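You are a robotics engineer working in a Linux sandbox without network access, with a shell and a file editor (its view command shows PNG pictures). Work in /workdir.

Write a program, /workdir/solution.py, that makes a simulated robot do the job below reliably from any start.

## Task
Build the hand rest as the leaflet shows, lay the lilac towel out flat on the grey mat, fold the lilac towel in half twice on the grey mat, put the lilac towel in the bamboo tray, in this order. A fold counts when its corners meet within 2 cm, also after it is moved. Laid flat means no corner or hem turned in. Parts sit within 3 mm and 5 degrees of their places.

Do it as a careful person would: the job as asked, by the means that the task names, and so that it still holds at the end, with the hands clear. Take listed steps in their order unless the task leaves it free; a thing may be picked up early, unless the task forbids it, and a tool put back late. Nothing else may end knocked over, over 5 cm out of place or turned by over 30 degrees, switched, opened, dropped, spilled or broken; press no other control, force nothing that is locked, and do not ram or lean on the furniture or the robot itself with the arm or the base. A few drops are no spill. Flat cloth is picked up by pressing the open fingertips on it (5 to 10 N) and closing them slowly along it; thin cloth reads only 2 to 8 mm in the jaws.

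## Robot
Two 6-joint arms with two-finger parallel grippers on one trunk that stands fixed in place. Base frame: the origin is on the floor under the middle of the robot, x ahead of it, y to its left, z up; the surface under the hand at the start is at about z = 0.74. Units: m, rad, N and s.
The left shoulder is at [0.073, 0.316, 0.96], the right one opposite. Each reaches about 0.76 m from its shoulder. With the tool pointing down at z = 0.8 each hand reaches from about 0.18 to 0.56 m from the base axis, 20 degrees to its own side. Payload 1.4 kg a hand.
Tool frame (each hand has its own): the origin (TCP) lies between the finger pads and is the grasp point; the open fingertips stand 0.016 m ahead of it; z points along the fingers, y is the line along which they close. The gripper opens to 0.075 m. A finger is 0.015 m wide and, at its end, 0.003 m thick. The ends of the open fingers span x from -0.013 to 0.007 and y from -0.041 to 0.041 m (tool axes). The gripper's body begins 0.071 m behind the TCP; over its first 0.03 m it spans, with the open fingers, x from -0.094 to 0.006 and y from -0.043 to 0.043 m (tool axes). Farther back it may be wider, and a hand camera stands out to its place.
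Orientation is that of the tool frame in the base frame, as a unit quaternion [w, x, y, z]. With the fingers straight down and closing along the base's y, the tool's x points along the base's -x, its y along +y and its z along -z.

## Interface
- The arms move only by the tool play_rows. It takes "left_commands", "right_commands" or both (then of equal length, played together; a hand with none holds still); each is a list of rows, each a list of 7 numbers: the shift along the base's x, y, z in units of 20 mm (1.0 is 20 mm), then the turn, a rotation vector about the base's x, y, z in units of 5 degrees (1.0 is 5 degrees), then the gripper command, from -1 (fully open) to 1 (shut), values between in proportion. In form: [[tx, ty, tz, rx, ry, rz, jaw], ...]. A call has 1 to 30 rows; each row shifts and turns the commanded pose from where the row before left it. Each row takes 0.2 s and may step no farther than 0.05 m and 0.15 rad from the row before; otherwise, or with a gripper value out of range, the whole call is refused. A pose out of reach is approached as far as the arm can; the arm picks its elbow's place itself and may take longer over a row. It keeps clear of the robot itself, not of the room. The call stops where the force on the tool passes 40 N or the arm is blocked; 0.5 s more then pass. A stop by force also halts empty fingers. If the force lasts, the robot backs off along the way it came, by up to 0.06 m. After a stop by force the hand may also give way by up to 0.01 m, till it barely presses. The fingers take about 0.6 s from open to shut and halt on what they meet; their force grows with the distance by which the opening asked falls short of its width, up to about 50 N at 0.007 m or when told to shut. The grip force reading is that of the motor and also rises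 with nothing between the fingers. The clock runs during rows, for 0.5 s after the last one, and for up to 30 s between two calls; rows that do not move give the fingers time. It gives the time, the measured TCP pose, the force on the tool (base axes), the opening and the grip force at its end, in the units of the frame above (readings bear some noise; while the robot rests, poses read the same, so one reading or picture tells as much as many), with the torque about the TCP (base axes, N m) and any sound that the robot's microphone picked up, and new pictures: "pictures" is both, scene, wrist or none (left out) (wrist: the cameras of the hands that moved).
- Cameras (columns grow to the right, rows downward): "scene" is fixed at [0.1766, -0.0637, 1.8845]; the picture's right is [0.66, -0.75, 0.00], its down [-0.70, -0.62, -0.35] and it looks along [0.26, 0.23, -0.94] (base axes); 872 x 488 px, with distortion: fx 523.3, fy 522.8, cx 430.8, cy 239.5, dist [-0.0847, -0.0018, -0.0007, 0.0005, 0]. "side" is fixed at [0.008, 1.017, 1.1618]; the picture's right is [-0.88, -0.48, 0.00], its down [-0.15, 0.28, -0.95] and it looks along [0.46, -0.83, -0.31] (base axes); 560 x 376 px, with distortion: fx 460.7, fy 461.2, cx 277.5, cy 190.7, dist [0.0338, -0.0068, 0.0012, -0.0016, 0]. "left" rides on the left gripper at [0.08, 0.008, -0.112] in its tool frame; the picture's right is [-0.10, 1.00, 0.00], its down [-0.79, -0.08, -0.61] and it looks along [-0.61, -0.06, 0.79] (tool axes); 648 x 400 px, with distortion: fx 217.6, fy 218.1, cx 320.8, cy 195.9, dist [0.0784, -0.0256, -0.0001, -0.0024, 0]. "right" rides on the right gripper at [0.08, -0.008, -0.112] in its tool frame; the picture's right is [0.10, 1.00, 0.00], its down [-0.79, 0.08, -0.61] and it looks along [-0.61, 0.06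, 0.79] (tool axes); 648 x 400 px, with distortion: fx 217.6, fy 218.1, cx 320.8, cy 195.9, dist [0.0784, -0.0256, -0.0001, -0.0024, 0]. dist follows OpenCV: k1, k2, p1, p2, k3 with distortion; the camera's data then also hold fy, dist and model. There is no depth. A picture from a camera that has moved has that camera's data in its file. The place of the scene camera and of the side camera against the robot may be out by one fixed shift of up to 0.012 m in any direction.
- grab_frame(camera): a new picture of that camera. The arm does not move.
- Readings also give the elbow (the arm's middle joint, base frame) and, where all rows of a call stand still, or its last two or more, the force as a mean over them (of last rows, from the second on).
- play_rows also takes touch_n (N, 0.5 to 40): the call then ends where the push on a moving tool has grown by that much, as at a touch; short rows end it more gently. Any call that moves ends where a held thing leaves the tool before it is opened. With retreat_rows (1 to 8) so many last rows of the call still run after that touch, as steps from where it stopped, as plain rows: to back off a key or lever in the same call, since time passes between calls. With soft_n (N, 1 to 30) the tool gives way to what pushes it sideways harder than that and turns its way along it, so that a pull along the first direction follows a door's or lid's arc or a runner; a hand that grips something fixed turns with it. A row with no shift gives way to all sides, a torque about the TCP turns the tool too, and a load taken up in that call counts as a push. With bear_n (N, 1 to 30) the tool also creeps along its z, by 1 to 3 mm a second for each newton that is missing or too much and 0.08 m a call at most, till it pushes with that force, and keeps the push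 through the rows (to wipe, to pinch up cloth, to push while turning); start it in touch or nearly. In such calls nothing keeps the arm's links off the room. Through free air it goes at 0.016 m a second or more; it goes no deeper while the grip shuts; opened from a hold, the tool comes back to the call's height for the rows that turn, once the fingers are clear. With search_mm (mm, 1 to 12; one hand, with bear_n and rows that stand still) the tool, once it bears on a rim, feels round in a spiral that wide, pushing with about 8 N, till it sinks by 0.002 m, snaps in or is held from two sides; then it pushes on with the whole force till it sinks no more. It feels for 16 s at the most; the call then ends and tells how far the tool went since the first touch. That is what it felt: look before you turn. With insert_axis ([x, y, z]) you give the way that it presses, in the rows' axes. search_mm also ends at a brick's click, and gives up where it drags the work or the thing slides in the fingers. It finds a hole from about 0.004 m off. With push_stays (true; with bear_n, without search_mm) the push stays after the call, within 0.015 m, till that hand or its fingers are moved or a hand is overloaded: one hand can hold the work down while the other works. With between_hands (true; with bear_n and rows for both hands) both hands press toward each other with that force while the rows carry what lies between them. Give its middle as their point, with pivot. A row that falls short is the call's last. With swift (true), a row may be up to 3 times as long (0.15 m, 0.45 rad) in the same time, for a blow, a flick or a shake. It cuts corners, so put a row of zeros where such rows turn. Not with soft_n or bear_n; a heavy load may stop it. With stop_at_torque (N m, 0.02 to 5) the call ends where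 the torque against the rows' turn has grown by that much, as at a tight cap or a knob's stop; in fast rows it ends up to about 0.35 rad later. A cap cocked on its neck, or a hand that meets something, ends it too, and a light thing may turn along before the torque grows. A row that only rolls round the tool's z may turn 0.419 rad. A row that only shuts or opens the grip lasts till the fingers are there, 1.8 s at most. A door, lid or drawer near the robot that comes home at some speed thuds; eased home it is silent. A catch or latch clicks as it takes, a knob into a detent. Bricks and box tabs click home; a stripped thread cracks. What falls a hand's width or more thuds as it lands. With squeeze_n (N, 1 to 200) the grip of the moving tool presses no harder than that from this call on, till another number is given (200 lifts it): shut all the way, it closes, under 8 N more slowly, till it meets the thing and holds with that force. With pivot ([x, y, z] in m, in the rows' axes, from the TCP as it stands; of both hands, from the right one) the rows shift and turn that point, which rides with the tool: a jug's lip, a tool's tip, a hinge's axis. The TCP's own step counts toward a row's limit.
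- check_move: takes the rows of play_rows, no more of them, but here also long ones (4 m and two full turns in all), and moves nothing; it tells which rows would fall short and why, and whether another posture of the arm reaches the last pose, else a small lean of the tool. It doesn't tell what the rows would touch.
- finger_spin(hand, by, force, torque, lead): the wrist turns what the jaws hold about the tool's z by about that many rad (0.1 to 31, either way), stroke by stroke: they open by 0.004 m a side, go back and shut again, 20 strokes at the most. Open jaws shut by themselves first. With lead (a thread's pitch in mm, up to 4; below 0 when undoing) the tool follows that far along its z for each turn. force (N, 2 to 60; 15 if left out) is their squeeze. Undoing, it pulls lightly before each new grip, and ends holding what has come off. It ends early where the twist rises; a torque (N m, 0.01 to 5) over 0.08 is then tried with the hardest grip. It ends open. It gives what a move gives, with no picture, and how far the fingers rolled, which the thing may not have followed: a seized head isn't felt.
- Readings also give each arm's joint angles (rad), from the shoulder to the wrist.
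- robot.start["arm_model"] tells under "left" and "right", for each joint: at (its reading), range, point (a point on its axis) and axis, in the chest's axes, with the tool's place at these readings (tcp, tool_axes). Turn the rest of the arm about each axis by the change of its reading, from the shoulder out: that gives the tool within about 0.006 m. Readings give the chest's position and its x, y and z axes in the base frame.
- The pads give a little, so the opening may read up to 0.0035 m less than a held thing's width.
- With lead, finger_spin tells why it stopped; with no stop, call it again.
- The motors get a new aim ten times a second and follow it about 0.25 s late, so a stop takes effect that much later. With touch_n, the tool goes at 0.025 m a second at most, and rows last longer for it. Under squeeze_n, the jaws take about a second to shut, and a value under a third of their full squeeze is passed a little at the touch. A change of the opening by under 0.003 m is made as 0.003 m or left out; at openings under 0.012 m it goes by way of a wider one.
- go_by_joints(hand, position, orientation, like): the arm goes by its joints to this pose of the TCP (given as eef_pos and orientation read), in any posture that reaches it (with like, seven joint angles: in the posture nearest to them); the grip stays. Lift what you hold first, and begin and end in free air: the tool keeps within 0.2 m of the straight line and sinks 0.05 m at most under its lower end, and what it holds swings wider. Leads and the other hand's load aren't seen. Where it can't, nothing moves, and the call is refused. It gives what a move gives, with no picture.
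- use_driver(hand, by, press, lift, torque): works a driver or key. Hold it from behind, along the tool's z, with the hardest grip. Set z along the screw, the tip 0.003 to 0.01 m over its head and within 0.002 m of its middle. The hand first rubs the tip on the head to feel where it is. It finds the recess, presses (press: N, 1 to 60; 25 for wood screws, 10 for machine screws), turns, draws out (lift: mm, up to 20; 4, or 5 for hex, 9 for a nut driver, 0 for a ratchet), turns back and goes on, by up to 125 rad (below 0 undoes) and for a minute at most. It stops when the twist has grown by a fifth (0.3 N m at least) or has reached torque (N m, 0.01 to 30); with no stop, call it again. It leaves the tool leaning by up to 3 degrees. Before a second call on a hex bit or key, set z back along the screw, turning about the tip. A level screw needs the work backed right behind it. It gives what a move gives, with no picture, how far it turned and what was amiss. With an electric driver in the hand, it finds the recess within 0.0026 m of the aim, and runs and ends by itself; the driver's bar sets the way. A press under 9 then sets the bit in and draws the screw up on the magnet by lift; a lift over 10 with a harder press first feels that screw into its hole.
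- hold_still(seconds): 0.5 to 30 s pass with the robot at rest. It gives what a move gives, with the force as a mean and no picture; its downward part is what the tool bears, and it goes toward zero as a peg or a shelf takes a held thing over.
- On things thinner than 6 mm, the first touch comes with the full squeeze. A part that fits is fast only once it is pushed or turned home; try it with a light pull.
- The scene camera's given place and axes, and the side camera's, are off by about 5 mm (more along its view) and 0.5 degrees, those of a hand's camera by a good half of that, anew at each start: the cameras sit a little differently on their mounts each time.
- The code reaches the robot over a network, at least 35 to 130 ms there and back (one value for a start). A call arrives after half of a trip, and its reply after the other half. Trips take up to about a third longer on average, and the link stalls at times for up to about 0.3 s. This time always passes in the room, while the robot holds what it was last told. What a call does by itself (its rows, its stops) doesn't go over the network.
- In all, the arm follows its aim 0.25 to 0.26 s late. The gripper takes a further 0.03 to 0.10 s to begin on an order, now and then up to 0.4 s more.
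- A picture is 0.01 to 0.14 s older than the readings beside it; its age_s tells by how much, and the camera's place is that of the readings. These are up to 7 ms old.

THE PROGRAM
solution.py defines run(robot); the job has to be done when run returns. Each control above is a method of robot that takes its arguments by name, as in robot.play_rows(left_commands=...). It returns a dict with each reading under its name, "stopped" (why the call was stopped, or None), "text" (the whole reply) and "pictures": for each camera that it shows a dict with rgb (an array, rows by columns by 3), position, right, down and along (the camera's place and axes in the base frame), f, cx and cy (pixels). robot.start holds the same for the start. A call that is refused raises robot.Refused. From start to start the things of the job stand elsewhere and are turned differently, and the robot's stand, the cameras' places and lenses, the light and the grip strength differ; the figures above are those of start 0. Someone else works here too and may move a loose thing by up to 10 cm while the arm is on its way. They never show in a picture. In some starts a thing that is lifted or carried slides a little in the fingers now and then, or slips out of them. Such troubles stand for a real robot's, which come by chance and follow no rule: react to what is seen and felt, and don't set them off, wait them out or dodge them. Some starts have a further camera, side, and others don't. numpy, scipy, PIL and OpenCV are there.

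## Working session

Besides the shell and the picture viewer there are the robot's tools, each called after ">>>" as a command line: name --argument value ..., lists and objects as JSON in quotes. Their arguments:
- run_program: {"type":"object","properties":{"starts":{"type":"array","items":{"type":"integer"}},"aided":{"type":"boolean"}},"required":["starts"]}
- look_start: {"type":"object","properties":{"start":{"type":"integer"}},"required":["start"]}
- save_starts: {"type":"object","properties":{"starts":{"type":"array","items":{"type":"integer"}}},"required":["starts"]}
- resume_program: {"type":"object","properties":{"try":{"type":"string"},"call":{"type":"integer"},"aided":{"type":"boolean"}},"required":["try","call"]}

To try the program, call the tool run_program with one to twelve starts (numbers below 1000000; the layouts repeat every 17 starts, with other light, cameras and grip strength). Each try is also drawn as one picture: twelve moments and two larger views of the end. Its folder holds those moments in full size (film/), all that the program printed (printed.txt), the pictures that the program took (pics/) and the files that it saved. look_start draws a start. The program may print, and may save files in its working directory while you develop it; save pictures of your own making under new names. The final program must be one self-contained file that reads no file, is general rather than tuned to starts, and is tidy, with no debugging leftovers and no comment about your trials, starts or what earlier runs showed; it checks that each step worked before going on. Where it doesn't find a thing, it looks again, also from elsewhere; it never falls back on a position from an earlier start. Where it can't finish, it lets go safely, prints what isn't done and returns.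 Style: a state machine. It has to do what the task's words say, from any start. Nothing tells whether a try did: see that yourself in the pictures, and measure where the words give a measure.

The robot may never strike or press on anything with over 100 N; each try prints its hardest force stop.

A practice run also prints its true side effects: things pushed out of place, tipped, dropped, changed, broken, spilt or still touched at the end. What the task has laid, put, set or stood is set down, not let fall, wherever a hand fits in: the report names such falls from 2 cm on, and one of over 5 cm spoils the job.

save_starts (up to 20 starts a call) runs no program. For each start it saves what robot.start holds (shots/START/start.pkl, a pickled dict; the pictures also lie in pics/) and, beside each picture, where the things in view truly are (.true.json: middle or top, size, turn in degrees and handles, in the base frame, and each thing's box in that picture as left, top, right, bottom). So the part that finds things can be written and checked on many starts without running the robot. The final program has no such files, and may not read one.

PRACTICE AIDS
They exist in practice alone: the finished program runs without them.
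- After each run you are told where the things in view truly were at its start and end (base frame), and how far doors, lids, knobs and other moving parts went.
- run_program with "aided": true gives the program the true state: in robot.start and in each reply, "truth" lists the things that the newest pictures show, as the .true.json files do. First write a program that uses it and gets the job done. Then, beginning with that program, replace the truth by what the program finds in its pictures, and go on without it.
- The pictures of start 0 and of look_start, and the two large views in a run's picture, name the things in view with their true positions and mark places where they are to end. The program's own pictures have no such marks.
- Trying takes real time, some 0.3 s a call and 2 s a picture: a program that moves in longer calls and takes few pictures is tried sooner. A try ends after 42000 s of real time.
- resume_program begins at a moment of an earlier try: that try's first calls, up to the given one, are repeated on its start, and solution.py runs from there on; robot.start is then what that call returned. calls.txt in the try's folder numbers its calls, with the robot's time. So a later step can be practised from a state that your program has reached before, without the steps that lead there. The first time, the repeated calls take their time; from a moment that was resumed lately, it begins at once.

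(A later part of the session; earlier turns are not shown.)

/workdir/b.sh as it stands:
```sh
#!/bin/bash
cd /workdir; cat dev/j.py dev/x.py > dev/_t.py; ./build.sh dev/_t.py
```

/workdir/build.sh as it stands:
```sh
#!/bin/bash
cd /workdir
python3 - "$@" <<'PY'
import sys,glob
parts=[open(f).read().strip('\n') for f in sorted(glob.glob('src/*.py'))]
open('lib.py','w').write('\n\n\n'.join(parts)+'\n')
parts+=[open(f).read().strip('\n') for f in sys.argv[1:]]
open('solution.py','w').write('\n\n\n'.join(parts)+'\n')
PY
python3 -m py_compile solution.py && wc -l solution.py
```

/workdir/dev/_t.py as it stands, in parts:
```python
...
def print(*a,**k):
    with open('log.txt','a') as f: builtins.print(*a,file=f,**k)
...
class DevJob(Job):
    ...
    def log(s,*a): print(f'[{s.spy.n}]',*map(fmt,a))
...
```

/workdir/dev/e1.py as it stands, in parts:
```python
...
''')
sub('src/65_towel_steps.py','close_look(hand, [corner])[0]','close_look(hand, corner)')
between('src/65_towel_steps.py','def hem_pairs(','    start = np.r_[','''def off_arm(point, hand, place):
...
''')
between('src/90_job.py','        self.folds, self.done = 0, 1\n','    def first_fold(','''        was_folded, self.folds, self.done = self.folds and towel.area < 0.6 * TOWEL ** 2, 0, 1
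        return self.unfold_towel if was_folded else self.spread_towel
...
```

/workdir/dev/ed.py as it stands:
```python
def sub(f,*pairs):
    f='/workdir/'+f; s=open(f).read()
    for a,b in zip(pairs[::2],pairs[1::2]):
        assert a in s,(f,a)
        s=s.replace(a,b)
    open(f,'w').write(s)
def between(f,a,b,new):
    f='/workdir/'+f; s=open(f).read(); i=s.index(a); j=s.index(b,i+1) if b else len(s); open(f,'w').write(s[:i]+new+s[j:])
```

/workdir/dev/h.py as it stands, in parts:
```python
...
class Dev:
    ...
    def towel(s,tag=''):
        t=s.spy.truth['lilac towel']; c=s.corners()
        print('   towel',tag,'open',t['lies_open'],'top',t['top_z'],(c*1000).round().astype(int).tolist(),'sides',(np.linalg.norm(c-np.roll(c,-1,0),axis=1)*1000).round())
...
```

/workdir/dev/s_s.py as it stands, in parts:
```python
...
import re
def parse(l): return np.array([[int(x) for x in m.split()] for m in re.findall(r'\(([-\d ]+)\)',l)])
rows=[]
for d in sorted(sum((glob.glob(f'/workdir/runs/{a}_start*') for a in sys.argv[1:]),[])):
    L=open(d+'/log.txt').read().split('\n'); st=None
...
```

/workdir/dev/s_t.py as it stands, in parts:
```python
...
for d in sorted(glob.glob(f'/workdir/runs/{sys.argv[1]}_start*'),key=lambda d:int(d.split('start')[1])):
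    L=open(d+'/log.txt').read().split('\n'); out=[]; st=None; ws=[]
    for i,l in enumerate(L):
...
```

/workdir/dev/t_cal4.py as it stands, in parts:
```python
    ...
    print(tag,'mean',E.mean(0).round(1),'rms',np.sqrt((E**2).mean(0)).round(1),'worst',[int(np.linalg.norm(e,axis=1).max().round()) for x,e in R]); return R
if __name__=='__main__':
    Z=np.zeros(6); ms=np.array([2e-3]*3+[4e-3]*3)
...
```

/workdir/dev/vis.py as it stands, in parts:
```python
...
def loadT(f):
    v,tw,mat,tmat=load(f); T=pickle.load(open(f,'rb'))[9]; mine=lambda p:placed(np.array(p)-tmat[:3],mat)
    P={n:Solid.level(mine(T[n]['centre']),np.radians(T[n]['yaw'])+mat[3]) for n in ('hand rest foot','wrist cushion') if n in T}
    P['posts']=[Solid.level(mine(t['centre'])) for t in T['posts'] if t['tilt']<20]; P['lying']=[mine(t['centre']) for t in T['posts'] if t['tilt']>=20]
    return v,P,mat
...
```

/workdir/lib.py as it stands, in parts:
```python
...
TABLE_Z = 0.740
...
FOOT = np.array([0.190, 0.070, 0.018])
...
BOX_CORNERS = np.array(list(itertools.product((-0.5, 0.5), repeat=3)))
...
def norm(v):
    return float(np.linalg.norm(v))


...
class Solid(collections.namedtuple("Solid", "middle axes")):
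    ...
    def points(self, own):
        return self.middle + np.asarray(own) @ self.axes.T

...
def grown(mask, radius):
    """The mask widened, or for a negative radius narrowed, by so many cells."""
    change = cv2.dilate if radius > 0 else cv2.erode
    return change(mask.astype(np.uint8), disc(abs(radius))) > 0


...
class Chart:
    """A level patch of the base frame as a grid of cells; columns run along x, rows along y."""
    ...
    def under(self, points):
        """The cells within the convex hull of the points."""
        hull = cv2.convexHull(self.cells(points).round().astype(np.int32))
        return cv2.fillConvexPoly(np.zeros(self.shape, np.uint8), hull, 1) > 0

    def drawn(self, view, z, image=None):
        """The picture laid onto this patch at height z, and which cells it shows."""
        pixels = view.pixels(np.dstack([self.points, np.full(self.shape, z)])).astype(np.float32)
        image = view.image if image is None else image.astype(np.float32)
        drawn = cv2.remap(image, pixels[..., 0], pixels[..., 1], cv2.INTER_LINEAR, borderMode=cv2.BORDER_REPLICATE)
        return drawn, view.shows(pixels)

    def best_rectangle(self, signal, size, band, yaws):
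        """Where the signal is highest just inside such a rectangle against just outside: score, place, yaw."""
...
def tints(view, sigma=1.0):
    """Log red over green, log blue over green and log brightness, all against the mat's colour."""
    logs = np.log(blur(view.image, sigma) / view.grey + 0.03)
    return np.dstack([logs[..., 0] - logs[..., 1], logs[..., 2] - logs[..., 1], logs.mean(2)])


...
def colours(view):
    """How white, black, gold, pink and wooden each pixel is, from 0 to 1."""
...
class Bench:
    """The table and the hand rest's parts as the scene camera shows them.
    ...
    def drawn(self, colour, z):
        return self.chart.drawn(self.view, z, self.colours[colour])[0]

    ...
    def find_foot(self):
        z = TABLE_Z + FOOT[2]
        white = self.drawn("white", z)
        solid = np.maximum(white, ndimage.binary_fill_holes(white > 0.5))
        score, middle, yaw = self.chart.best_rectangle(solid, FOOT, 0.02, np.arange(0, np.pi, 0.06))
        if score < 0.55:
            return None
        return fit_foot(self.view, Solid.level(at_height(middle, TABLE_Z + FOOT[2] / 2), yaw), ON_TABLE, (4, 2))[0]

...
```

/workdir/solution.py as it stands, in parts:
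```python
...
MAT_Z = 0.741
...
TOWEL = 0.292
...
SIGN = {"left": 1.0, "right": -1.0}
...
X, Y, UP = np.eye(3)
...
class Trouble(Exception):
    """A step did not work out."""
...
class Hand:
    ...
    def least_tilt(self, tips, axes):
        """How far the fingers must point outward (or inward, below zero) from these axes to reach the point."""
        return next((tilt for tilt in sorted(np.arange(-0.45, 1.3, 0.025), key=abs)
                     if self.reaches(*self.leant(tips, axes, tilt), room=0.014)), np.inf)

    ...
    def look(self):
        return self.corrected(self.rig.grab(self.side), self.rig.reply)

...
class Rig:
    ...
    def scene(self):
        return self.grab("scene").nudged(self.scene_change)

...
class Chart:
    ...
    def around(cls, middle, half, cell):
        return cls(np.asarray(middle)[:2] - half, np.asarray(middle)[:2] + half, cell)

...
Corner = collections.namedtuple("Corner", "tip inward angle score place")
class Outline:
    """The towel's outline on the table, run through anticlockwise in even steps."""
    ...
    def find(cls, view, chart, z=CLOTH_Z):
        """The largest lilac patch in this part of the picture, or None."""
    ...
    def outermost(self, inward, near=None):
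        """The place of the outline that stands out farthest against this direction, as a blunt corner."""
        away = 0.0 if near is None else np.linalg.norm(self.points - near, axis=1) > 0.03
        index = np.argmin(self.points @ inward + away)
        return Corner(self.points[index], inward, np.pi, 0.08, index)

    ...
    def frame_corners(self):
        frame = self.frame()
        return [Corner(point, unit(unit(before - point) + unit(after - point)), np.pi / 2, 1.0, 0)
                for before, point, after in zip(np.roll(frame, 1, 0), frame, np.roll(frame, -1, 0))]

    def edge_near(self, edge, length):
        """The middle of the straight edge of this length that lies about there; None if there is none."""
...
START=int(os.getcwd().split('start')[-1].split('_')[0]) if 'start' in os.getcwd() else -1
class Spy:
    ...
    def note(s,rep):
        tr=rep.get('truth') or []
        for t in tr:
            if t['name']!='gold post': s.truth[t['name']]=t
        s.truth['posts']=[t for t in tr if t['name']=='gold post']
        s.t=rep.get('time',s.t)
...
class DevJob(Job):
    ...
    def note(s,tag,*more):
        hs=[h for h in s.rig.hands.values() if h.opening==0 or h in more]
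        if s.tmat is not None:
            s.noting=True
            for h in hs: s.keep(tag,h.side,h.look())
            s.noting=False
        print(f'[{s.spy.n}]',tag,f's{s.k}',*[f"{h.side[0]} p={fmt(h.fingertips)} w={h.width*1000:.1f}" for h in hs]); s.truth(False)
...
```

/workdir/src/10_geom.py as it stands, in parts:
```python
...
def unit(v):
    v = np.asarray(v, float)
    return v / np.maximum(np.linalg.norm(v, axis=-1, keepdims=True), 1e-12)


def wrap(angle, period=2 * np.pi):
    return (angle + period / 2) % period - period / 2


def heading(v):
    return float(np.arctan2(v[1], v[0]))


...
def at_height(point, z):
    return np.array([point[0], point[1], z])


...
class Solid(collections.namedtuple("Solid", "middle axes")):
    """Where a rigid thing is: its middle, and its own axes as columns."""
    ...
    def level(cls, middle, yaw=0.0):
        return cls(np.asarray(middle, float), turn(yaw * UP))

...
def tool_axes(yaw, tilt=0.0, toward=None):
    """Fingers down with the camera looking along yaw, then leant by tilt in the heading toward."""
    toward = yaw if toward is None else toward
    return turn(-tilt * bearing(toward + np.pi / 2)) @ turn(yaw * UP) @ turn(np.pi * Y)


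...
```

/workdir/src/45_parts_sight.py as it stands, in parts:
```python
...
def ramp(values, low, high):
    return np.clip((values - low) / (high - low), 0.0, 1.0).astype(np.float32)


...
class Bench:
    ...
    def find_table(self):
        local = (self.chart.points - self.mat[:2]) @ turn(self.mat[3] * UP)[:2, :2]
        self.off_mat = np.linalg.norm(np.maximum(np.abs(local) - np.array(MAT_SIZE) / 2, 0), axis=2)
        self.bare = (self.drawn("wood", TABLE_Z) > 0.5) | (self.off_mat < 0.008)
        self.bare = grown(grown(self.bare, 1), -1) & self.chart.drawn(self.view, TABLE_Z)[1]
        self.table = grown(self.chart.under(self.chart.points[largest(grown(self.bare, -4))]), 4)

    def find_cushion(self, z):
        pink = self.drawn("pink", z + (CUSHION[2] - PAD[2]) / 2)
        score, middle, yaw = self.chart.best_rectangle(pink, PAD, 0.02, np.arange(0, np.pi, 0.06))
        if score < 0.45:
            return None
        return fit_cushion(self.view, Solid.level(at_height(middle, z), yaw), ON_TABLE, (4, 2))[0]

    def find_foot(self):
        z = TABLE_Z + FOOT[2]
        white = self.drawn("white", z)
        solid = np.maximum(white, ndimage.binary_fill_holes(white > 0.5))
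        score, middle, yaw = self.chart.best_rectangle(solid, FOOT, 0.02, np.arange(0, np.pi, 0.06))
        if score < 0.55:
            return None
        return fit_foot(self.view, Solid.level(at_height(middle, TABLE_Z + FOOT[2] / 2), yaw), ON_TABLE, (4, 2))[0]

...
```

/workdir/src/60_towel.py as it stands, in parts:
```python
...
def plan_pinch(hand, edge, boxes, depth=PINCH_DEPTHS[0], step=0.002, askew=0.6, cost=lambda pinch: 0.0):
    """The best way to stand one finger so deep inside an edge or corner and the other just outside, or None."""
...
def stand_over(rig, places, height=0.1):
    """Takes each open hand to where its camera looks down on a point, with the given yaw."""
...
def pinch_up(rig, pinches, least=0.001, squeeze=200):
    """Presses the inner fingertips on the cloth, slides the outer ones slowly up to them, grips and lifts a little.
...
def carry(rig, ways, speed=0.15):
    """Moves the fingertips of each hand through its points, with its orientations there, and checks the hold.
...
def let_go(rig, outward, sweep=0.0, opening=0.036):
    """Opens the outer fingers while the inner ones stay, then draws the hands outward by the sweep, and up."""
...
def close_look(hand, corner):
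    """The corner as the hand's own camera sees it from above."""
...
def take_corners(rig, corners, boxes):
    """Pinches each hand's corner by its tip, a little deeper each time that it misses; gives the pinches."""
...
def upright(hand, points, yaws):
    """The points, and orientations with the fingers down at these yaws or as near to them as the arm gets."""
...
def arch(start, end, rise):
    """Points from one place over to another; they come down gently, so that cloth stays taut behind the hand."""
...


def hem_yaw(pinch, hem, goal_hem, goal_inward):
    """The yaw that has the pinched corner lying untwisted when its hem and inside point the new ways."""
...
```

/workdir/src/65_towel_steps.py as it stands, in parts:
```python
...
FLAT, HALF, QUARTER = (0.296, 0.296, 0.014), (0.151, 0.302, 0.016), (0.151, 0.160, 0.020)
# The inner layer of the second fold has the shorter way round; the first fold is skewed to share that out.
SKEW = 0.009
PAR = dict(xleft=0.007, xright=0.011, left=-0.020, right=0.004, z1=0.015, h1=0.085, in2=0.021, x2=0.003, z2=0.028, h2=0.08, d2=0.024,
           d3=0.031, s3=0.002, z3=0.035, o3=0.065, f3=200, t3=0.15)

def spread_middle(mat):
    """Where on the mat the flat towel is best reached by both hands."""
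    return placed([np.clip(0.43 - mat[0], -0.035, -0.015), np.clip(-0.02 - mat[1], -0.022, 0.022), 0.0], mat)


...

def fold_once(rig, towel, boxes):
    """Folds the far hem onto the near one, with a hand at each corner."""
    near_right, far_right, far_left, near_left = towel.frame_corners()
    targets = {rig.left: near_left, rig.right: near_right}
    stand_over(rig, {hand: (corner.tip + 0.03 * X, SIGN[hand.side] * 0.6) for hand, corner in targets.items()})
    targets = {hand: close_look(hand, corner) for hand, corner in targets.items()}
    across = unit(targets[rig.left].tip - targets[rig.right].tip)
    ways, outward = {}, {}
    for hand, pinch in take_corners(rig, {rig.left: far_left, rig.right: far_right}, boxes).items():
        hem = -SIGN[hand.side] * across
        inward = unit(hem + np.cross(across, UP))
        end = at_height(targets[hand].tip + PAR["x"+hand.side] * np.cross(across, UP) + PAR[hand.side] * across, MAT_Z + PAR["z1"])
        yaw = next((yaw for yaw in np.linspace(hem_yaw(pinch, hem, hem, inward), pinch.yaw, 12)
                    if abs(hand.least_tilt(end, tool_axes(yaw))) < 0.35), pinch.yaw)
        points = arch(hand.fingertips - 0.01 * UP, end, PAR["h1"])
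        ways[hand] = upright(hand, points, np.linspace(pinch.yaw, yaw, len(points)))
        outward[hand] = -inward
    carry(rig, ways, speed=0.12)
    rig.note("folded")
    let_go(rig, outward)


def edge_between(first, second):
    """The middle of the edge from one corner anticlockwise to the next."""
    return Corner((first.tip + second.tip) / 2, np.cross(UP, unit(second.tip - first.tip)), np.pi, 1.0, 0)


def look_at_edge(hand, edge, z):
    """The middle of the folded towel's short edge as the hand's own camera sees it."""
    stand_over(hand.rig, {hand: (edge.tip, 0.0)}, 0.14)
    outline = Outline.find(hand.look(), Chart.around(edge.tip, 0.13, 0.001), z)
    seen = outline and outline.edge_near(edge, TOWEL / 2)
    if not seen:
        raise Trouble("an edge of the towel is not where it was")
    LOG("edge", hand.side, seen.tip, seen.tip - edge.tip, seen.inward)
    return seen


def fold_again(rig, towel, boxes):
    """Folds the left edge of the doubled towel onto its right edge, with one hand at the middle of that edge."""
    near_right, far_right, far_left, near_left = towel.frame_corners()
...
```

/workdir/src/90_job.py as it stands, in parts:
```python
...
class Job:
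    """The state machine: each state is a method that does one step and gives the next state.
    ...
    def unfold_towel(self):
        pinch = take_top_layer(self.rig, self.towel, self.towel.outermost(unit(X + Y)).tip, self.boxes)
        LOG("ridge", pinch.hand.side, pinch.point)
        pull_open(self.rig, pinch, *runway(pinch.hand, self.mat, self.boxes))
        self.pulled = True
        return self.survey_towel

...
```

View /workdir/my/a.png

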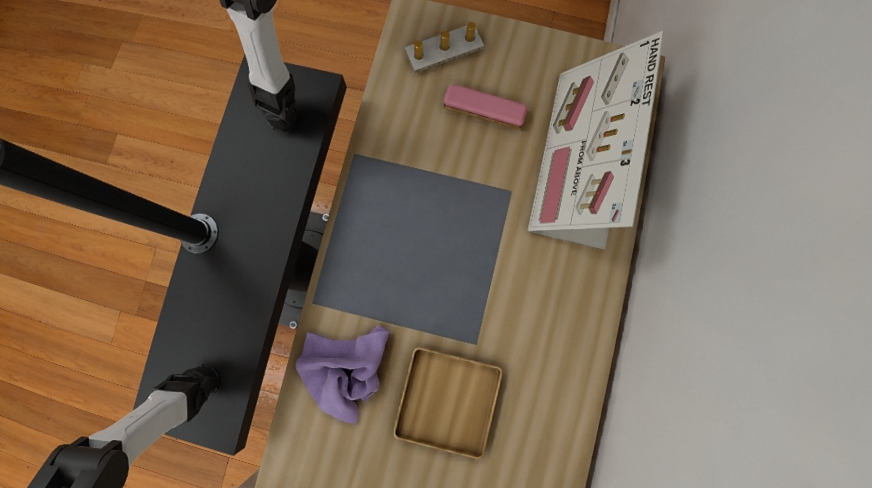

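```bash
cd /workdir && cat > dev/t_k.py <<'E'
from vis import *
import lib
lib.LOG=lambda *a:None
for f in sys.argv[1:]:
    v,P,mat=loadT(f); b=Bench(v,mat)
    z = TABLE_Z + FOOT[2]; white=b.drawn("white", z)
    solid = np.maximum(white, ndimage.binary_fill_holes(white > 0.5))
    s=b.chart.best_rectangle(solid, FOOT, 0.02, np.arange(0, np.pi, 0.06))
    g=b.drawn("gold",z); s2=b.chart.best_rectangle(np.maximum(solid,0.6*g), FOOT, 0.02, np.arange(0, np.pi, 0.06))
    print(f[5:32],'%.2f %.2f'%(s[0],s2[0]),(1000*(s[1][:2]-P['hand rest foot'].middle[:2])).round(),(1000*(s2[1][:2]-P['hand rest foot'].middle[:2])).round(),b.filled,b.cushion is not None)
E
python3 dev/t_k.py runs/074_start17/s0*survey_parts_scene.pkl | head -7; for s in 18 19 20 22 23 25 27 28 30 31 32; do python3 dev/t_k.py $(ls runs/074_start$s/s0*survey_parts_scene.pkl | tail -2 | head -1); done; sed -n 1,31p src/45_parts_sight.py; grep -n "def best_rectangle" -A22 src/20_camera.py
```

```text
074_start17/s001_survey_par 0.96 0.96 [0. 0.] [0. 0.] [False, False, False] True
074_start17/s004_survey_par 0.94 0.94 [-0. -1.] [-0. -1.] [False, False, False] True
074_start17/s008_survey_par 0.80 0.83 [-0. -1.] [-0. -1.] [False, False, True] True
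074_start17/s012_survey_par 0.63 0.68 [-0. -1.] [-0. -1.] [False, True, True] True
074_start17/s016_survey_par 0.49 0.56 [-0. -1.] [-3. -1.] [False, False, False] True
074_start17/s017_survey_par 0.49 0.56 [-0. -1.] [-3. -1.] [False, False, False] True
074_start17/s018_survey_par 0.49 0.56 [-0. -1.] [-3. -1.] [False, False, False] True
074_start18/s018_survey_par 0.87 0.89 [0. 1.] [0. 1.] [True, True, True] True
074_start19/s016_survey_par 0.87 0.88 [-3. -2.] [-3. -2.] [True, True, True] True
074_start20/s021_survey_par 0.87 0.89 [-2. -1.] [-2. -1.] [True, True, True] True
074_start22/s016_survey_par 0.62 0.67 [-4. -6.] [-1. -6.] [True, True, True] True
074_start23/s016_survey_par 0.88 0.89 [-1. -0.] [-1. -0.] [True, True, True] True
074_start25/s016_survey_par 0.69 0.74 [-2. -2.] [-2. -2.] [True, True, True] True
074_start27/s016_survey_par 0.93 0.93 [0. 1.] [0. 1.] [True, True, True] True
074_start28/s016_survey_par 0.86 0.88 [-3. -3.] [0. 0.] [True, True, True] True
074_start30/s016_survey_par 0.74 0.79 [-4. -1.] [-4. -1.] [True, True, True] True
074_start31/s016_survey_par 0.88 0.89 [-2. -4.] [-2. -4.] [True, True, True] True
074_start32/s023_survey_par 0.71 0.76 [ 0. -2.] [ 0. -2.] [True, True, True] True
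# ---------------------------------------------------------------------------------------------
# Seeing the parts of the hand rest
# ---------------------------------------------------------------------------------------------

def mat_colour(views, mat):
    """The colour that the grey mat has for one camera."""
    grid = placed(np.dstack(np.meshgrid(*[np.linspace(-0.16, 0.16, 21)] * 2, 0.0)).reshape(-1, 3), mat)
    pixels = [view.pixels(grid) for view in views]
    return np.median(np.vstack([sample(view.image, p[view.shows(p)]) for view, p in zip(views, pixels)]), 0)


def tints(view, sigma=1.0):
    """Log red over green, log blue over green and log brightness, all against the mat's colour."""
    logs = np.log(blur(view.image, sigma) / view.grey + 0.03)
    return np.dstack([logs[..., 0] - logs[..., 1], logs[..., 2] - logs[..., 1], logs.mean(2)])


def ramp(values, low, high):
    return np.clip((values - low) / (high - low), 0.0, 1.0).astype(np.float32)


def colours(view):
    """How white, black, gold, pink and wooden each pixel is, from 0 to 1."""
    red, blue, bright = np.moveaxis(tints(view, 0.8), 2, 0)
    return {"white": ramp(blue - red, -0.42, -0.25) * ramp(bright, 0.1, 0.35) * ramp(red, 0.25, 0.15),
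            "black": ramp(bright, -0.2, -1.0),
            "gold": ramp(-blue - red, 0.27, 0.45) * ramp(-blue, 0.5, 0.7),
            "pink": ramp(red + blue, 0.05, 0.35) * ramp(red - blue, 0.15, 0.3),
            "wood": ramp(np.abs(red - 0.19), 0.14, 0.09) * ramp(np.abs(blue + 0.37), 0.21, 0.15)}
```

```bash
cd /workdir && python3 - <<'E'
import sys; sys.path.insert(0,'dev')
from ed import *
sub('src/45_parts_sight.py','''        solid = np.maximum(white, ndimage.binary_fill_holes(white > 0.5))
''','''        solid = np.maximum(white, ndimage.binary_fill_holes(grown(grown(white > 0.5, 5), -5)))
''','''        if score < 0.55:
            return None
        return fit_foot''','''        if score < 0.5:
            return None
        return fit_foot''')
E
./b.sh; cat > dev/t_k.py <<'E'
from vis import *
import lib
lib.LOG=lambda *a:None
R=[]
for f in sys.argv[1:]:
    v,P,mat=loadT(f); b=Bench.__new__(Bench); b.view,b.mat,b.colours=v,mat,colours(v); b.chart = Chart(mat[:2] + [-0.3, -0.25], mat[:2] + [0.245, 0.75], 0.003)
    if P['wrist cushion'].middle[2]>0.79: continue
    z = TABLE_Z + FOOT[2]; white=b.drawn("white", z)
    solid = np.maximum(white, ndimage.binary_fill_holes(grown(grown(white > 0.5, 5), -5)))
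    s=b.chart.best_rectangle(solid, FOOT, 0.02, np.arange(0, np.pi, 0.06))
    m=b.chart.under(P['hand rest foot'].points(BOX_CORNERS*(FOOT+0.03))); s2=b.chart.best_rectangle(solid*~m, FOOT, 0.02, np.arange(0, np.pi, 0.06))
    R.append((s[0],s2[0],1000*norm(s[1][:2]-P['hand rest foot'].middle[:2])))
R=np.array(R); print(len(R),np.sort(R[:,0])[:8],np.sort(R[:,1])[-5:],np.sort(R[:,2])[-8:])
E
python3 dev/t_k.py runs/074_start*/s0*survey_parts_scene.pkl
```

```text
2421 solution.py
76 [0.489 0.489 0.49  0.49  0.49  0.491 0.491 0.491] [0.499 0.5   0.5   0.501 0.502] [4.142 4.142 4.229 4.289 4.289 5.353 5.353 5.949]
```

```bash
cd /workdir && grep -n "def best_rectangle" -A20 src/*.py | cut -d- -f3-; python3 - <<'E'
import sys; sys.path.insert(0,'dev')
from vis import *
v,P,mat=loadT('runs/074_start17/s018_survey_parts_scene.pkl'); c=colours(v); t=tints(v,0.8)
cr=lambda a:cv2.resize(a[10:85,395:495],None,fx=4,fy=4,interpolation=cv2.INTER_NEAREST)
g=lambda a:np.dstack([(255*a.clip(0,1)).astype(np.uint8)]*3)
cv2.imwrite('my/a.png',np.hstack([cr(v.image[:,:,::-1].astype(np.uint8)),cr(g(c['white'])),cr(g(t[...,2]))]))
print(t[58,430],t[45,460],t[40,478],t[60,417])
E
```

```text
src/40_calib.py:44:    def best_rectangle(self, signal, size, band, yaws):
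        """Where the signal is highest just inside such a rectangle against just outside: score, place, yaw."""
        reach = int(norm(size[:2]) / 2 / self.cell + band / self.cell) + 2
        grid = self.cell * np.stack(np.meshgrid(*[np.arange(-reach, reach + 1)] * 2), -1)
        best = -np.inf, None, None
        for yaw in yaws:
            beyond = (np.abs(grid @ turn(yaw * UP)[:2, :2]) - np.array(size[:2]) / 2).max(-1)
            inner, outer = (beyond < 0) & (beyond > -band), (beyond > 0) & (beyond < band)
            kernel = (inner / inner.sum() - outer / outer.sum()).astype(np.float32)
            score = cv2.filter2D(signal.astype(np.float32), -1, kernel, borderType=cv2.BORDER_REPLICATE)
            cell = np.unravel_index(np.argmax(score), score.shape)
            best = max(best, (float(score[cell]), self.points[cell], float(yaw)), key=lambda found: found[0])
        return best


def warmth(image):
    return (image[..., 0] - image[..., 2]) / (image[..., 0] + image[..., 2] + 10)


def mat_signal(view):
    """Rises from the grey mat to the wooden table."""
[ 0.071 -0.122  0.249] [ 0.065 -0.122  0.262] [ 0.072 -0.13   0.172] [ 0.104 -0.17   0.257]
```

View /workdir/my/a.png

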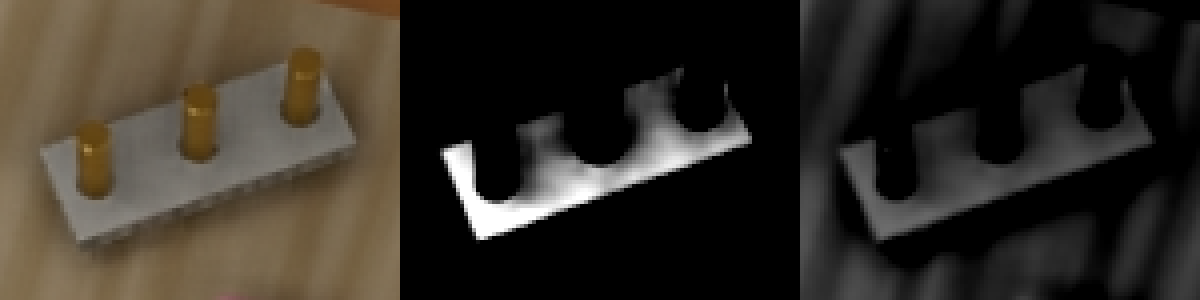

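```bash
cd /workdir && grep -n '"white"' src/*.py | cut -c1-170; python3 - <<'E'
import sys; sys.path.insert(0,'dev')
from ed import *
sub('src/45_parts_sight.py','''        white = self.drawn("white", z)
        solid = np.maximum(white, ndimage.binary_fill_holes(grown(grown(white > 0.5, 5), -5)))
''','''        white = np.where(self.table & (self.off_mat > 0.015), self.drawn("pale", z), self.drawn("white", z))
        solid = np.maximum(white, ndimage.binary_fill_holes(white > 0.5))
''','''    """How white, black, gold, pink and wooden each pixel is, from 0 to 1."""
    red, blue, bright = np.moveaxis(tints(view, 0.8), 2, 0)
    return {"white": ramp(blue - red, -0.42, -0.25) * ramp(bright, 0.1, 0.35) * ramp(red, 0.25, 0.15),
''','''    """How white, pale, black, gold, pink and wooden each pixel is, from 0 to 1."""
    red, blue, bright = np.moveaxis(tints(view, 0.8), 2, 0)
    colourless = ramp(blue - red, -0.42, -0.25) * ramp(red, 0.25, 0.15)
    return {"white": colourless * ramp(bright, 0.1, 0.35),
            "pale": colourless * ramp(bright, -0.3, -0.05),
''','if score < 0.5:\n            return None\n        return fit_foot','if score < 0.45:\n            return None\n        return fit_foot')
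sub('dev/t_k.py','''white=b.drawn("white", z)
    solid = np.maximum(white, ndimage.binary_fill_holes(grown(grown(white > 0.5, 5), -5)))''','''b.find_table(); white = np.where(b.table & (b.off_mat > 0.015), b.drawn("pale", z), b.drawn("white", z))
    solid = np.maximum(white, ndimage.binary_fill_holes(white > 0.5))''')
E
./b.sh; python3 dev/t_k.py runs/074_start*/s0*survey_parts_scene.pkl runs/052_start*/s0*survey_parts_scene.pkl
```

```text
src/45_parts_sight.py:25:    return {"white": ramp(blue - red, -0.42, -0.25) * ramp(bright, 0.1, 0.35) * ramp(red, 0.25, 0.15),
src/45_parts_sight.py:210:        white = self.drawn("white", z)
src/45_parts_sight.py:221:        return bool(sample(self.colours["white"], shaft).mean() < 0.3
2423 solution.py
145 [0.661 0.673 0.688 0.691 0.705 0.705 0.712 0.713] [0.491 0.491 0.492 0.492 0.492] [5.353 6.276 7.128 7.128 7.128 7.478 7.478 7.478]
```

```bash
cd /workdir && python3 - <<'E'
import sys; sys.path.insert(0,'dev')
from ed import *
sub('src/45_parts_sight.py','if score < 0.45:\n            return None\n        return fit_foot','if score < 0.55:\n            return None\n        return fit_foot')
f='src/65_towel_steps.py'
s=open(f).read()
a=s.index('# The inner layer of the second fold'); b=s.index('\n\ndef spread_middle')
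s=s[:a]+'''PAR = dict(x1=0.009, left=-0.004, right=0.020, z1=0.015, h1=0.085, v1=0.12, legs=(2, 4, 6), lead=0.0,
           in2=0.021, x2=0.0, z2=0.028, h2=0.08, d2=0.024, near2=0.0, d3=0.028, s3=0.008, h3=0.045, v3=0.08)
'''+s[b:]
a=s.index('def fold_once')
s=s[:a]+'''def fold_once(rig, towel, boxes):
    """Folds the far hem onto the near one, with a hand at each corner."""
    near_right, far_right, far_left, near_left = towel.frame_corners()
    targets = {rig.left: near_left, rig.right: near_right}
    stand_over(rig, {hand: (corner.tip + 0.03 * X, SIGN[hand.side] * 0.6) for hand, corner in targets.items()})
    targets = {hand: close_look(hand, corner) for hand, corner in targets.items()}
    across = unit(targets[rig.left].tip - targets[rig.right].tip)
    ways, outward = {}, {}
    for hand, pinch in take_corners(rig, {rig.left: far_left, rig.right: far_right}, boxes).items():
        hem = -SIGN[hand.side] * across
        inward = unit(hem + np.cross(across, UP))
        end = at_height(targets[hand].tip + PAR["x1"] * np.cross(across, UP) + PAR[hand.side] * across, MAT_Z + PAR["z1"])
        yaw = next((yaw for yaw in np.linspace(hem_yaw(pinch, hem, hem, inward), pinch.yaw, 12)
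                    if abs(hand.least_tilt(end, tool_axes(yaw))) < 0.35), pinch.yaw)
        points = arch(hand.fingertips - 0.01 * UP, end, PAR["h1"])
        shares = np.linspace(0, 1, 8) + PAR["lead"] * np.array([0.25, 0.26, 0.21, 0.22, 0.23, 0.19, 0.1, 0.0])
        ways[hand] = upright(hand, points, pinch.yaw + shares * (yaw - pinch.yaw))
        outward[hand] = -inward
    for first, last in zip((0,) + PAR["legs"], PAR["legs"] + (8,)):
        carry(rig, {hand: (way[0][first:last], way[1][first:last]) for hand, way in ways.items()}, speed=PAR["v1"])
    rig.note("folded")
    let_go(rig, outward)
    stand_over(rig, {hand: (corner.tip + 0.03 * X, SIGN[hand.side] * 0.6) for hand, corner in targets.items()})
    for hand in targets:
        hand.look()


def edge_between(first, second):
    """The middle of the edge from one corner anticlockwise to the next."""
    return Corner((first.tip + second.tip) / 2, np.cross(UP, unit(second.tip - first.tip)), np.pi, 1.0, 0)


def look_at_edge(hand, edge, z):
    """The middle of the folded towel's short edge as the hand's own camera sees it."""
    stand_over(hand.rig, {hand: (edge.tip, 0.0)}, 0.14)
    outline = Outline.find(hand.look(), Chart.around(edge.tip, 0.13, 0.001), z)
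    seen = outline and outline.edge_near(edge, TOWEL / 2)
    if not seen:
        raise Trouble("an edge of the towel is not where it was")
    LOG("edge", hand.side, seen.tip, seen.tip - edge.tip, seen.inward)
    return seen


def fold_again(rig, towel, boxes):
    """Folds the right edge of the doubled towel onto its left edge, with one hand at the middle of that edge."""
    near_right, far_right, far_left, near_left = towel.frame_corners()
    edge, target = edge_between(near_right, far_right), edge_between(far_left, near_left)

    def plan(hand, edge):
        edge = edge._replace(tip=edge.tip + PAR["near2"] * np.cross(UP, edge.inward))
        return plan_pinch(hand, edge, boxes, PAR["d2"], 0.005, 0.0, lambda pinch: 2 * abs(wrap(pinch.yaw)))

    def cost(hand):
        pinch = plan(hand, edge)
        return pinch.cost + 1.5 * abs(hand.least_tilt(target.tip + 0.03 * (target.inward + UP), tool_axes(0.0))) if pinch else np.inf

    hand = min(rig.hands.values(), key=cost)
    target = look_at_edge(hand, target, 0.749)
    pinch = plan(hand, look_at_edge(hand, edge, 0.749))
    if pinch is None:
        raise Trouble("the doubled towel's edge is out of reach")
    pinch_up(rig, [pinch], 0.0036)
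    if not hand.holds:
        raise Trouble("both layers of the doubled towel could not be pinched")
    end = target.tip + PAR["in2"] * target.inward + (PAR["x2"] - PAR["near2"]) * np.cross(UP, target.inward)
    points = arch(hand.fingertips - 0.01 * UP, at_height(end, MAT_Z + PAR["z2"]), PAR["h2"])
    spin = wrap(heading(-target.inward) - heading(pinch.inward))
    carry(rig, {hand: (points, [tool_axes(pinch.yaw + spin * share, pinch.tilt * (1 - share))
                                for share in np.linspace(0, 1, len(points))])}, speed=0.12)
    rig.note("folded")
    let_go(rig, {hand: -target.inward})


def take_closed_corner(hand, towel, boxes):
    """Pinches the corner of the folded towel where both folds meet, which holds every layer."""
    corner = towel.frame_corners()[1]
    pinch = plan_pinch(hand, corner, boxes, PAR["d3"], PAR["s3"], 0.15)
    if pinch:
        stand_over(hand.rig, {hand: (pinch.point, pinch.yaw)})
        pinch = plan_pinch(hand, close_look(hand, corner._replace(score=0.0)), boxes, PAR["d3"], PAR["s3"], 0.15)
    if pinch is None:
        raise Trouble("the folded towel's closed corner is out of reach")
    pinch_up(hand.rig, [pinch], 0.004)
    if not hand.holds:
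        raise Trouble("the folded towel's closed corner could not be pinched")
    return pinch


def way_into(tray):
    """Points along the tray's diagonal, from before its near left corner over the rim to its far right one."""
    diagonal, h = Solid.level(at_height(tray.middle, MAT_Z), tray.yaw - np.pi / 4), PAR["h3"]
    return diagonal.points(np.array([[-0.21, -0.015, 0.035], [-0.17, -0.012, h], [-0.1, -0.005, h + 0.01],
                                     [-0.05, 0.0, h + 0.01], [0.0, 0.0, h], [0.05, 0.0, 0.04], [0.09, 0.0, 0.03]]))


def put_in_tray(rig, towel, tray, mat, boxes):
    """Draws the folded towel by its closed corner, so that the layers trail evenly, over the rim into the tray."""
    hand = rig.right
    pinch = take_closed_corner(hand, towel, boxes)
    points = way_into(tray)
    points = np.vstack([np.linspace(hand.fingertips + 0.01 * UP, points[0], 4)[:-1], points])
    carry(rig, {hand: upright(hand, points[:6], pinch.yaw)}, speed=PAR["v3"])
    rig.note("rim")
    rig.scene()
    carry(rig, {hand: upright(hand, points[6:], pinch.yaw)}, speed=PAR["v3"])
    rig.note("down")
    let_go(rig, {hand: 0 * X})
'''
open(f,'w').write(s)
sub('src/90_job.py','self.towel.outermost(unit(X + Y)).tip','self.towel.outermost(unit(X - Y)).tip')
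E
cat > dev/x.py <<'E'
DevJob.MOST_TRIES=dict(Job.MOST_TRIES,spread_towel=30,pull_towel=16,unfold_towel=16,put_away=6,second_fold=7,first_fold=5,survey_parts=20,survey_towel=70)
_r=Outline.is_rectangle
Outline.is_rectangle=lambda s,d,w,t: _r(s,d,w,t if d>0.2 else t+0.012)
CYCLES=3
V1=[dict(legs=(),lead=0.0,h1=0.085),dict(legs=(2,4,6),lead=0.0,h1=0.085),dict(legs=(),lead=1.0,h1=0.085),dict(legs=(),lead=0.0,h1=0.115)]
V2=[dict(near2=0.0),dict(near2=0.02),dict(near2=0.04)]
_ff=Job.first_fold
def first_fold(s):
    k=s.tries['first_fold']+START
    v=dict(V1[(k+START//4*2)%len(V1)],**V2[k%len(V2)]); PAR.update(v); print('     variant',v)
    return _ff(s)
DevJob.first_fold=first_fold
def check_tray(s):
    Job.check_tray(s)
    if s.tries['check_tray']>=CYCLES: return None
    s.folds,s.done=0,1
    return s.unfold_towel
DevJob.check_tray=check_tray
E
./b.sh; grep -n "def carry" -A14 src/60_towel.py | head -3; python3 -c "import ast;ast.parse(open('solution.py').read())"; sed -n 1,60p src/10_geom.py | grep -n "def points" -A4
```

```text
2429 solution.py
103:def carry(rig, ways, speed=0.15):
104-    """Moves the fingertips of each hand through its points, with its orientations there, and checks the hold.
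105-
56:    def points(self, own):
57-        return self.middle + np.asarray(own) @ self.axes.T
58-
59-    def own(self, points):
60-        return (np.asarray(points) - self.middle) @ self.axes
```

>>> resume_program --try "074_start27" --call 222 --aided true

```text
start 27: the program ran to its end; ended at 983 s after 371 calls; force stops 0; side effects: none; picture: runs/078_start27/film.png
truly, at the start (base frame, m): hand rest foot middle [0.406, 0.179, 0.75], turned -71.0 degrees; wrist cushion middle [0.452, 0.402, 0.76], turned 105.0 degrees; gold post middle [0.28, 0.196, 0.772], turned -83.0 degrees; gold post middle [0.315, 0.314, 0.772], turned 177.0 degrees; gold post middle [0.269, 0.285, 0.772], turned -50.0 degrees; lilac towel middle [0.335, -0.423, 0.76], its own corners [[0.387, -0.315, 0.743], [0.398, -0.442, 0.743], [0.424, -0.491, 0.746], [0.201, -0.398, 0.749]], 32% lying open; grey mat top [0.412, -0.05, 0.741], turned -90.0 degrees; tray top [0.577, -0.38, 0.745], turned -90.0 degrees; bamboo tray middle [0.577, -0.38, 0.752], turned -90.0 degrees
truly, at the end (base frame, m): hand rest foot middle [0.507, 0.236, 0.749], turned 4.0 degrees; wrist cushion middle [0.507, 0.237, 0.821], turned -176.0 degrees; gold post middle [0.507, 0.236, 0.779], turned -65.0 degrees; gold post middle [0.577, 0.241, 0.779], turned -85.0 degrees; gold post middle [0.437, 0.231, 0.779], turned -55.0 degrees; lilac towel middle [0.588, -0.392, 0.757], its own corners [[0.52, -0.318, 0.758], [0.524, -0.314, 0.754], [0.513, -0.326, 0.748], [0.514, -0.331, 0.763]], 26% lying open; grey mat top [0.412, -0.05, 0.741], turned -90.0 degrees; tray top [0.577, -0.38, 0.745], turned -90.0 degrees
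```

```bash
cd /workdir && cat > dev/s_h.py <<'E'
from vis import *
import re
# fold 1 T-B; fold 2: T-left, T-right, B-right against B-left: held, after, in the tray
def parse(l): return np.array([[int(x) for x in m.split()] for m in re.findall(r'\(([-\d ]+)\)',l)])
def cycles(runs):
    R=[]
    for d in sorted(sum((glob.glob(f'/workdir/runs/{a}_start*') for a in runs),[]),key=lambda d:(d.split('/')[-1][:3],int(d.split('start')[1]))):
        L=open(d+'/log.txt').read().split('\n'); r=None; last=None; act=None
        for i,l in enumerate(L):
            if l.startswith('== '):
                st=l.split()[1]
                if st=='first_fold':
                    c=last; m=c.mean(0); order=[int(np.argmax((c-m)[:,:2]@v)) for v in ([-1,1],[1,1],[1,-1],[-1,-1])]
                    r=dict(d=d,name=d.split('/')[-1].replace('start','')[1:],flat=c[order],call=int(l.split()[3]),v={},bad=''); R.append(r)
                if st in('first_fold','second_fold','put_away'): act=st[0]
                elif st not in('survey_towel','recover'): act=None
            if not act: 
                if l.startswith('     T open'): last=parse(l)
                continue
            if l.startswith('     variant'): r['v']=eval(l[13:])
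            if l and l[0] not in ' [=': r['bad']+=act+':'+l.split(': ')[-1][:30]+';'
            if l.startswith('     T open'):
                last=parse(l); h=L[i-1].split(); tag=h[1]
                if tag=='area': tag=''; r[act+'pic']=int(h[0][1:])
                elif 'w=' in h[-1]: r[act+tag+'w']=float(h[-1][2:]); r[act+tag+'p']=parse(L[i-1]); r[act+'hand']=h[3]; r[act+tag+'pic']=int(h[2][1:])
                r[act+tag]=last[order]; r[act+tag+'open']=float(l.split()[2])
    return R
G=lambda c:max(norm((a-b)[:2]) for a in c for b in c)
if __name__=='__main__':
    f=lambda v:'%3d%4d'%tuple(v[:2]); S=lambda c,ks=(1,2,3):','.join(f(c[k]-c[0]) for k in ks)
    for r in sorted(cycles(sys.argv[1:]),key=lambda r:os.environ.get('K') and str([r['v'].get(k) for k in os.environ['K'].split(',')]) or ''):
        o=f"{r['name']:6s}"+' '.join(str(len(v) if isinstance(v,tuple) else v) for v in r['v'].values())
        if 'f' in r: c=r['f']; o+=f" L{f(c[1]-c[0])} R{f(c[2]-c[3])}"
        if 's' in r and 'sfolded' in r: o+=f" |{r['shand']} {r['spinchedw']} {S(r['s'])} G{G(r['s']):2.0f}"
        if 'p' in r and 'pdown' in r: o+=f" |{r['ppinchedw']} {S(r['p'])} G{G(r['p']):2.0f}"
        print(o,r['bad'])
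E
python3 dev/s_h.py 078; python3 dev/s_t.py 078 900; tail -3 runs/078_start27/log.txt; grep "^== " runs/078_start27/log.txt | tail -1
```

```text
78_27 0 0.0 0.085 0.02 L  4   5 R  2  11 |r 4.2   3   7, -3   6, -1  -6 G14 |4.2   9  10,  8   8,  3  -8 G19 
78_27 3 0.0 0.085 0.04 L  9  15 R  0  12 |r 4.1   8  11,  0  14,  5   5 G14 |4.1  11  10,  8   7,  8  -5 G15 
78_27 0 1.0 0.085 0.0 L 13  11 R  1  11 |r 3.8  12  11,  6   8,  3  -1 G16 |4.2  11  12,  7   8,  1  -5 G20 p:the folded towel's closed corn;
27 t=983.2 !(resumed /workdir/my/state/27_345.8.pkl 345.8) @222:0.98 F1 @247:0.5g11 F2 @265:0.27g13 TRAY w4.2 @285:0.26g18 CHECK ridge @303:0.29 hang @328:0.81 hang @352:0.97 hang @376:1.0 F1 @408:0.51g17 F2 @426:0.27g14 TRAY w4.1 @446:0.26g15 CHECK ridge @464:0.61 hang @489:0.63 hang @513:0.99 F1 @539:0.51g16 F2 @557:0.27g15 TRAY w3.6 !(the folded towel's closed corner could not b) @572:0.27g16 TRAY w4.2 @591:0.26g19 CHECK
== check_tray call 593 t=983.2 real=2267
[593] rectangle (144 146 153 157) 0.00757 0.00602
[593] beyond -0.011
== check_tray call 593 t=983.2 real=2267
```

```bash
cd /workdir && python3 - <<'E'
import sys; sys.path.insert(0,'dev')
from ed import *
sub('src/65_towel_steps.py','x1=0.009, left=-0.004, right=0.020','x1=0.005, left=-0.007, right=0.017','in2=0.021','in2=0.016','pinch_up(hand.rig, [pinch], 0.004)','pinch_up(hand.rig, [pinch], 0.0036)')
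E
./b.sh
```

```text
2429 solution.py
```

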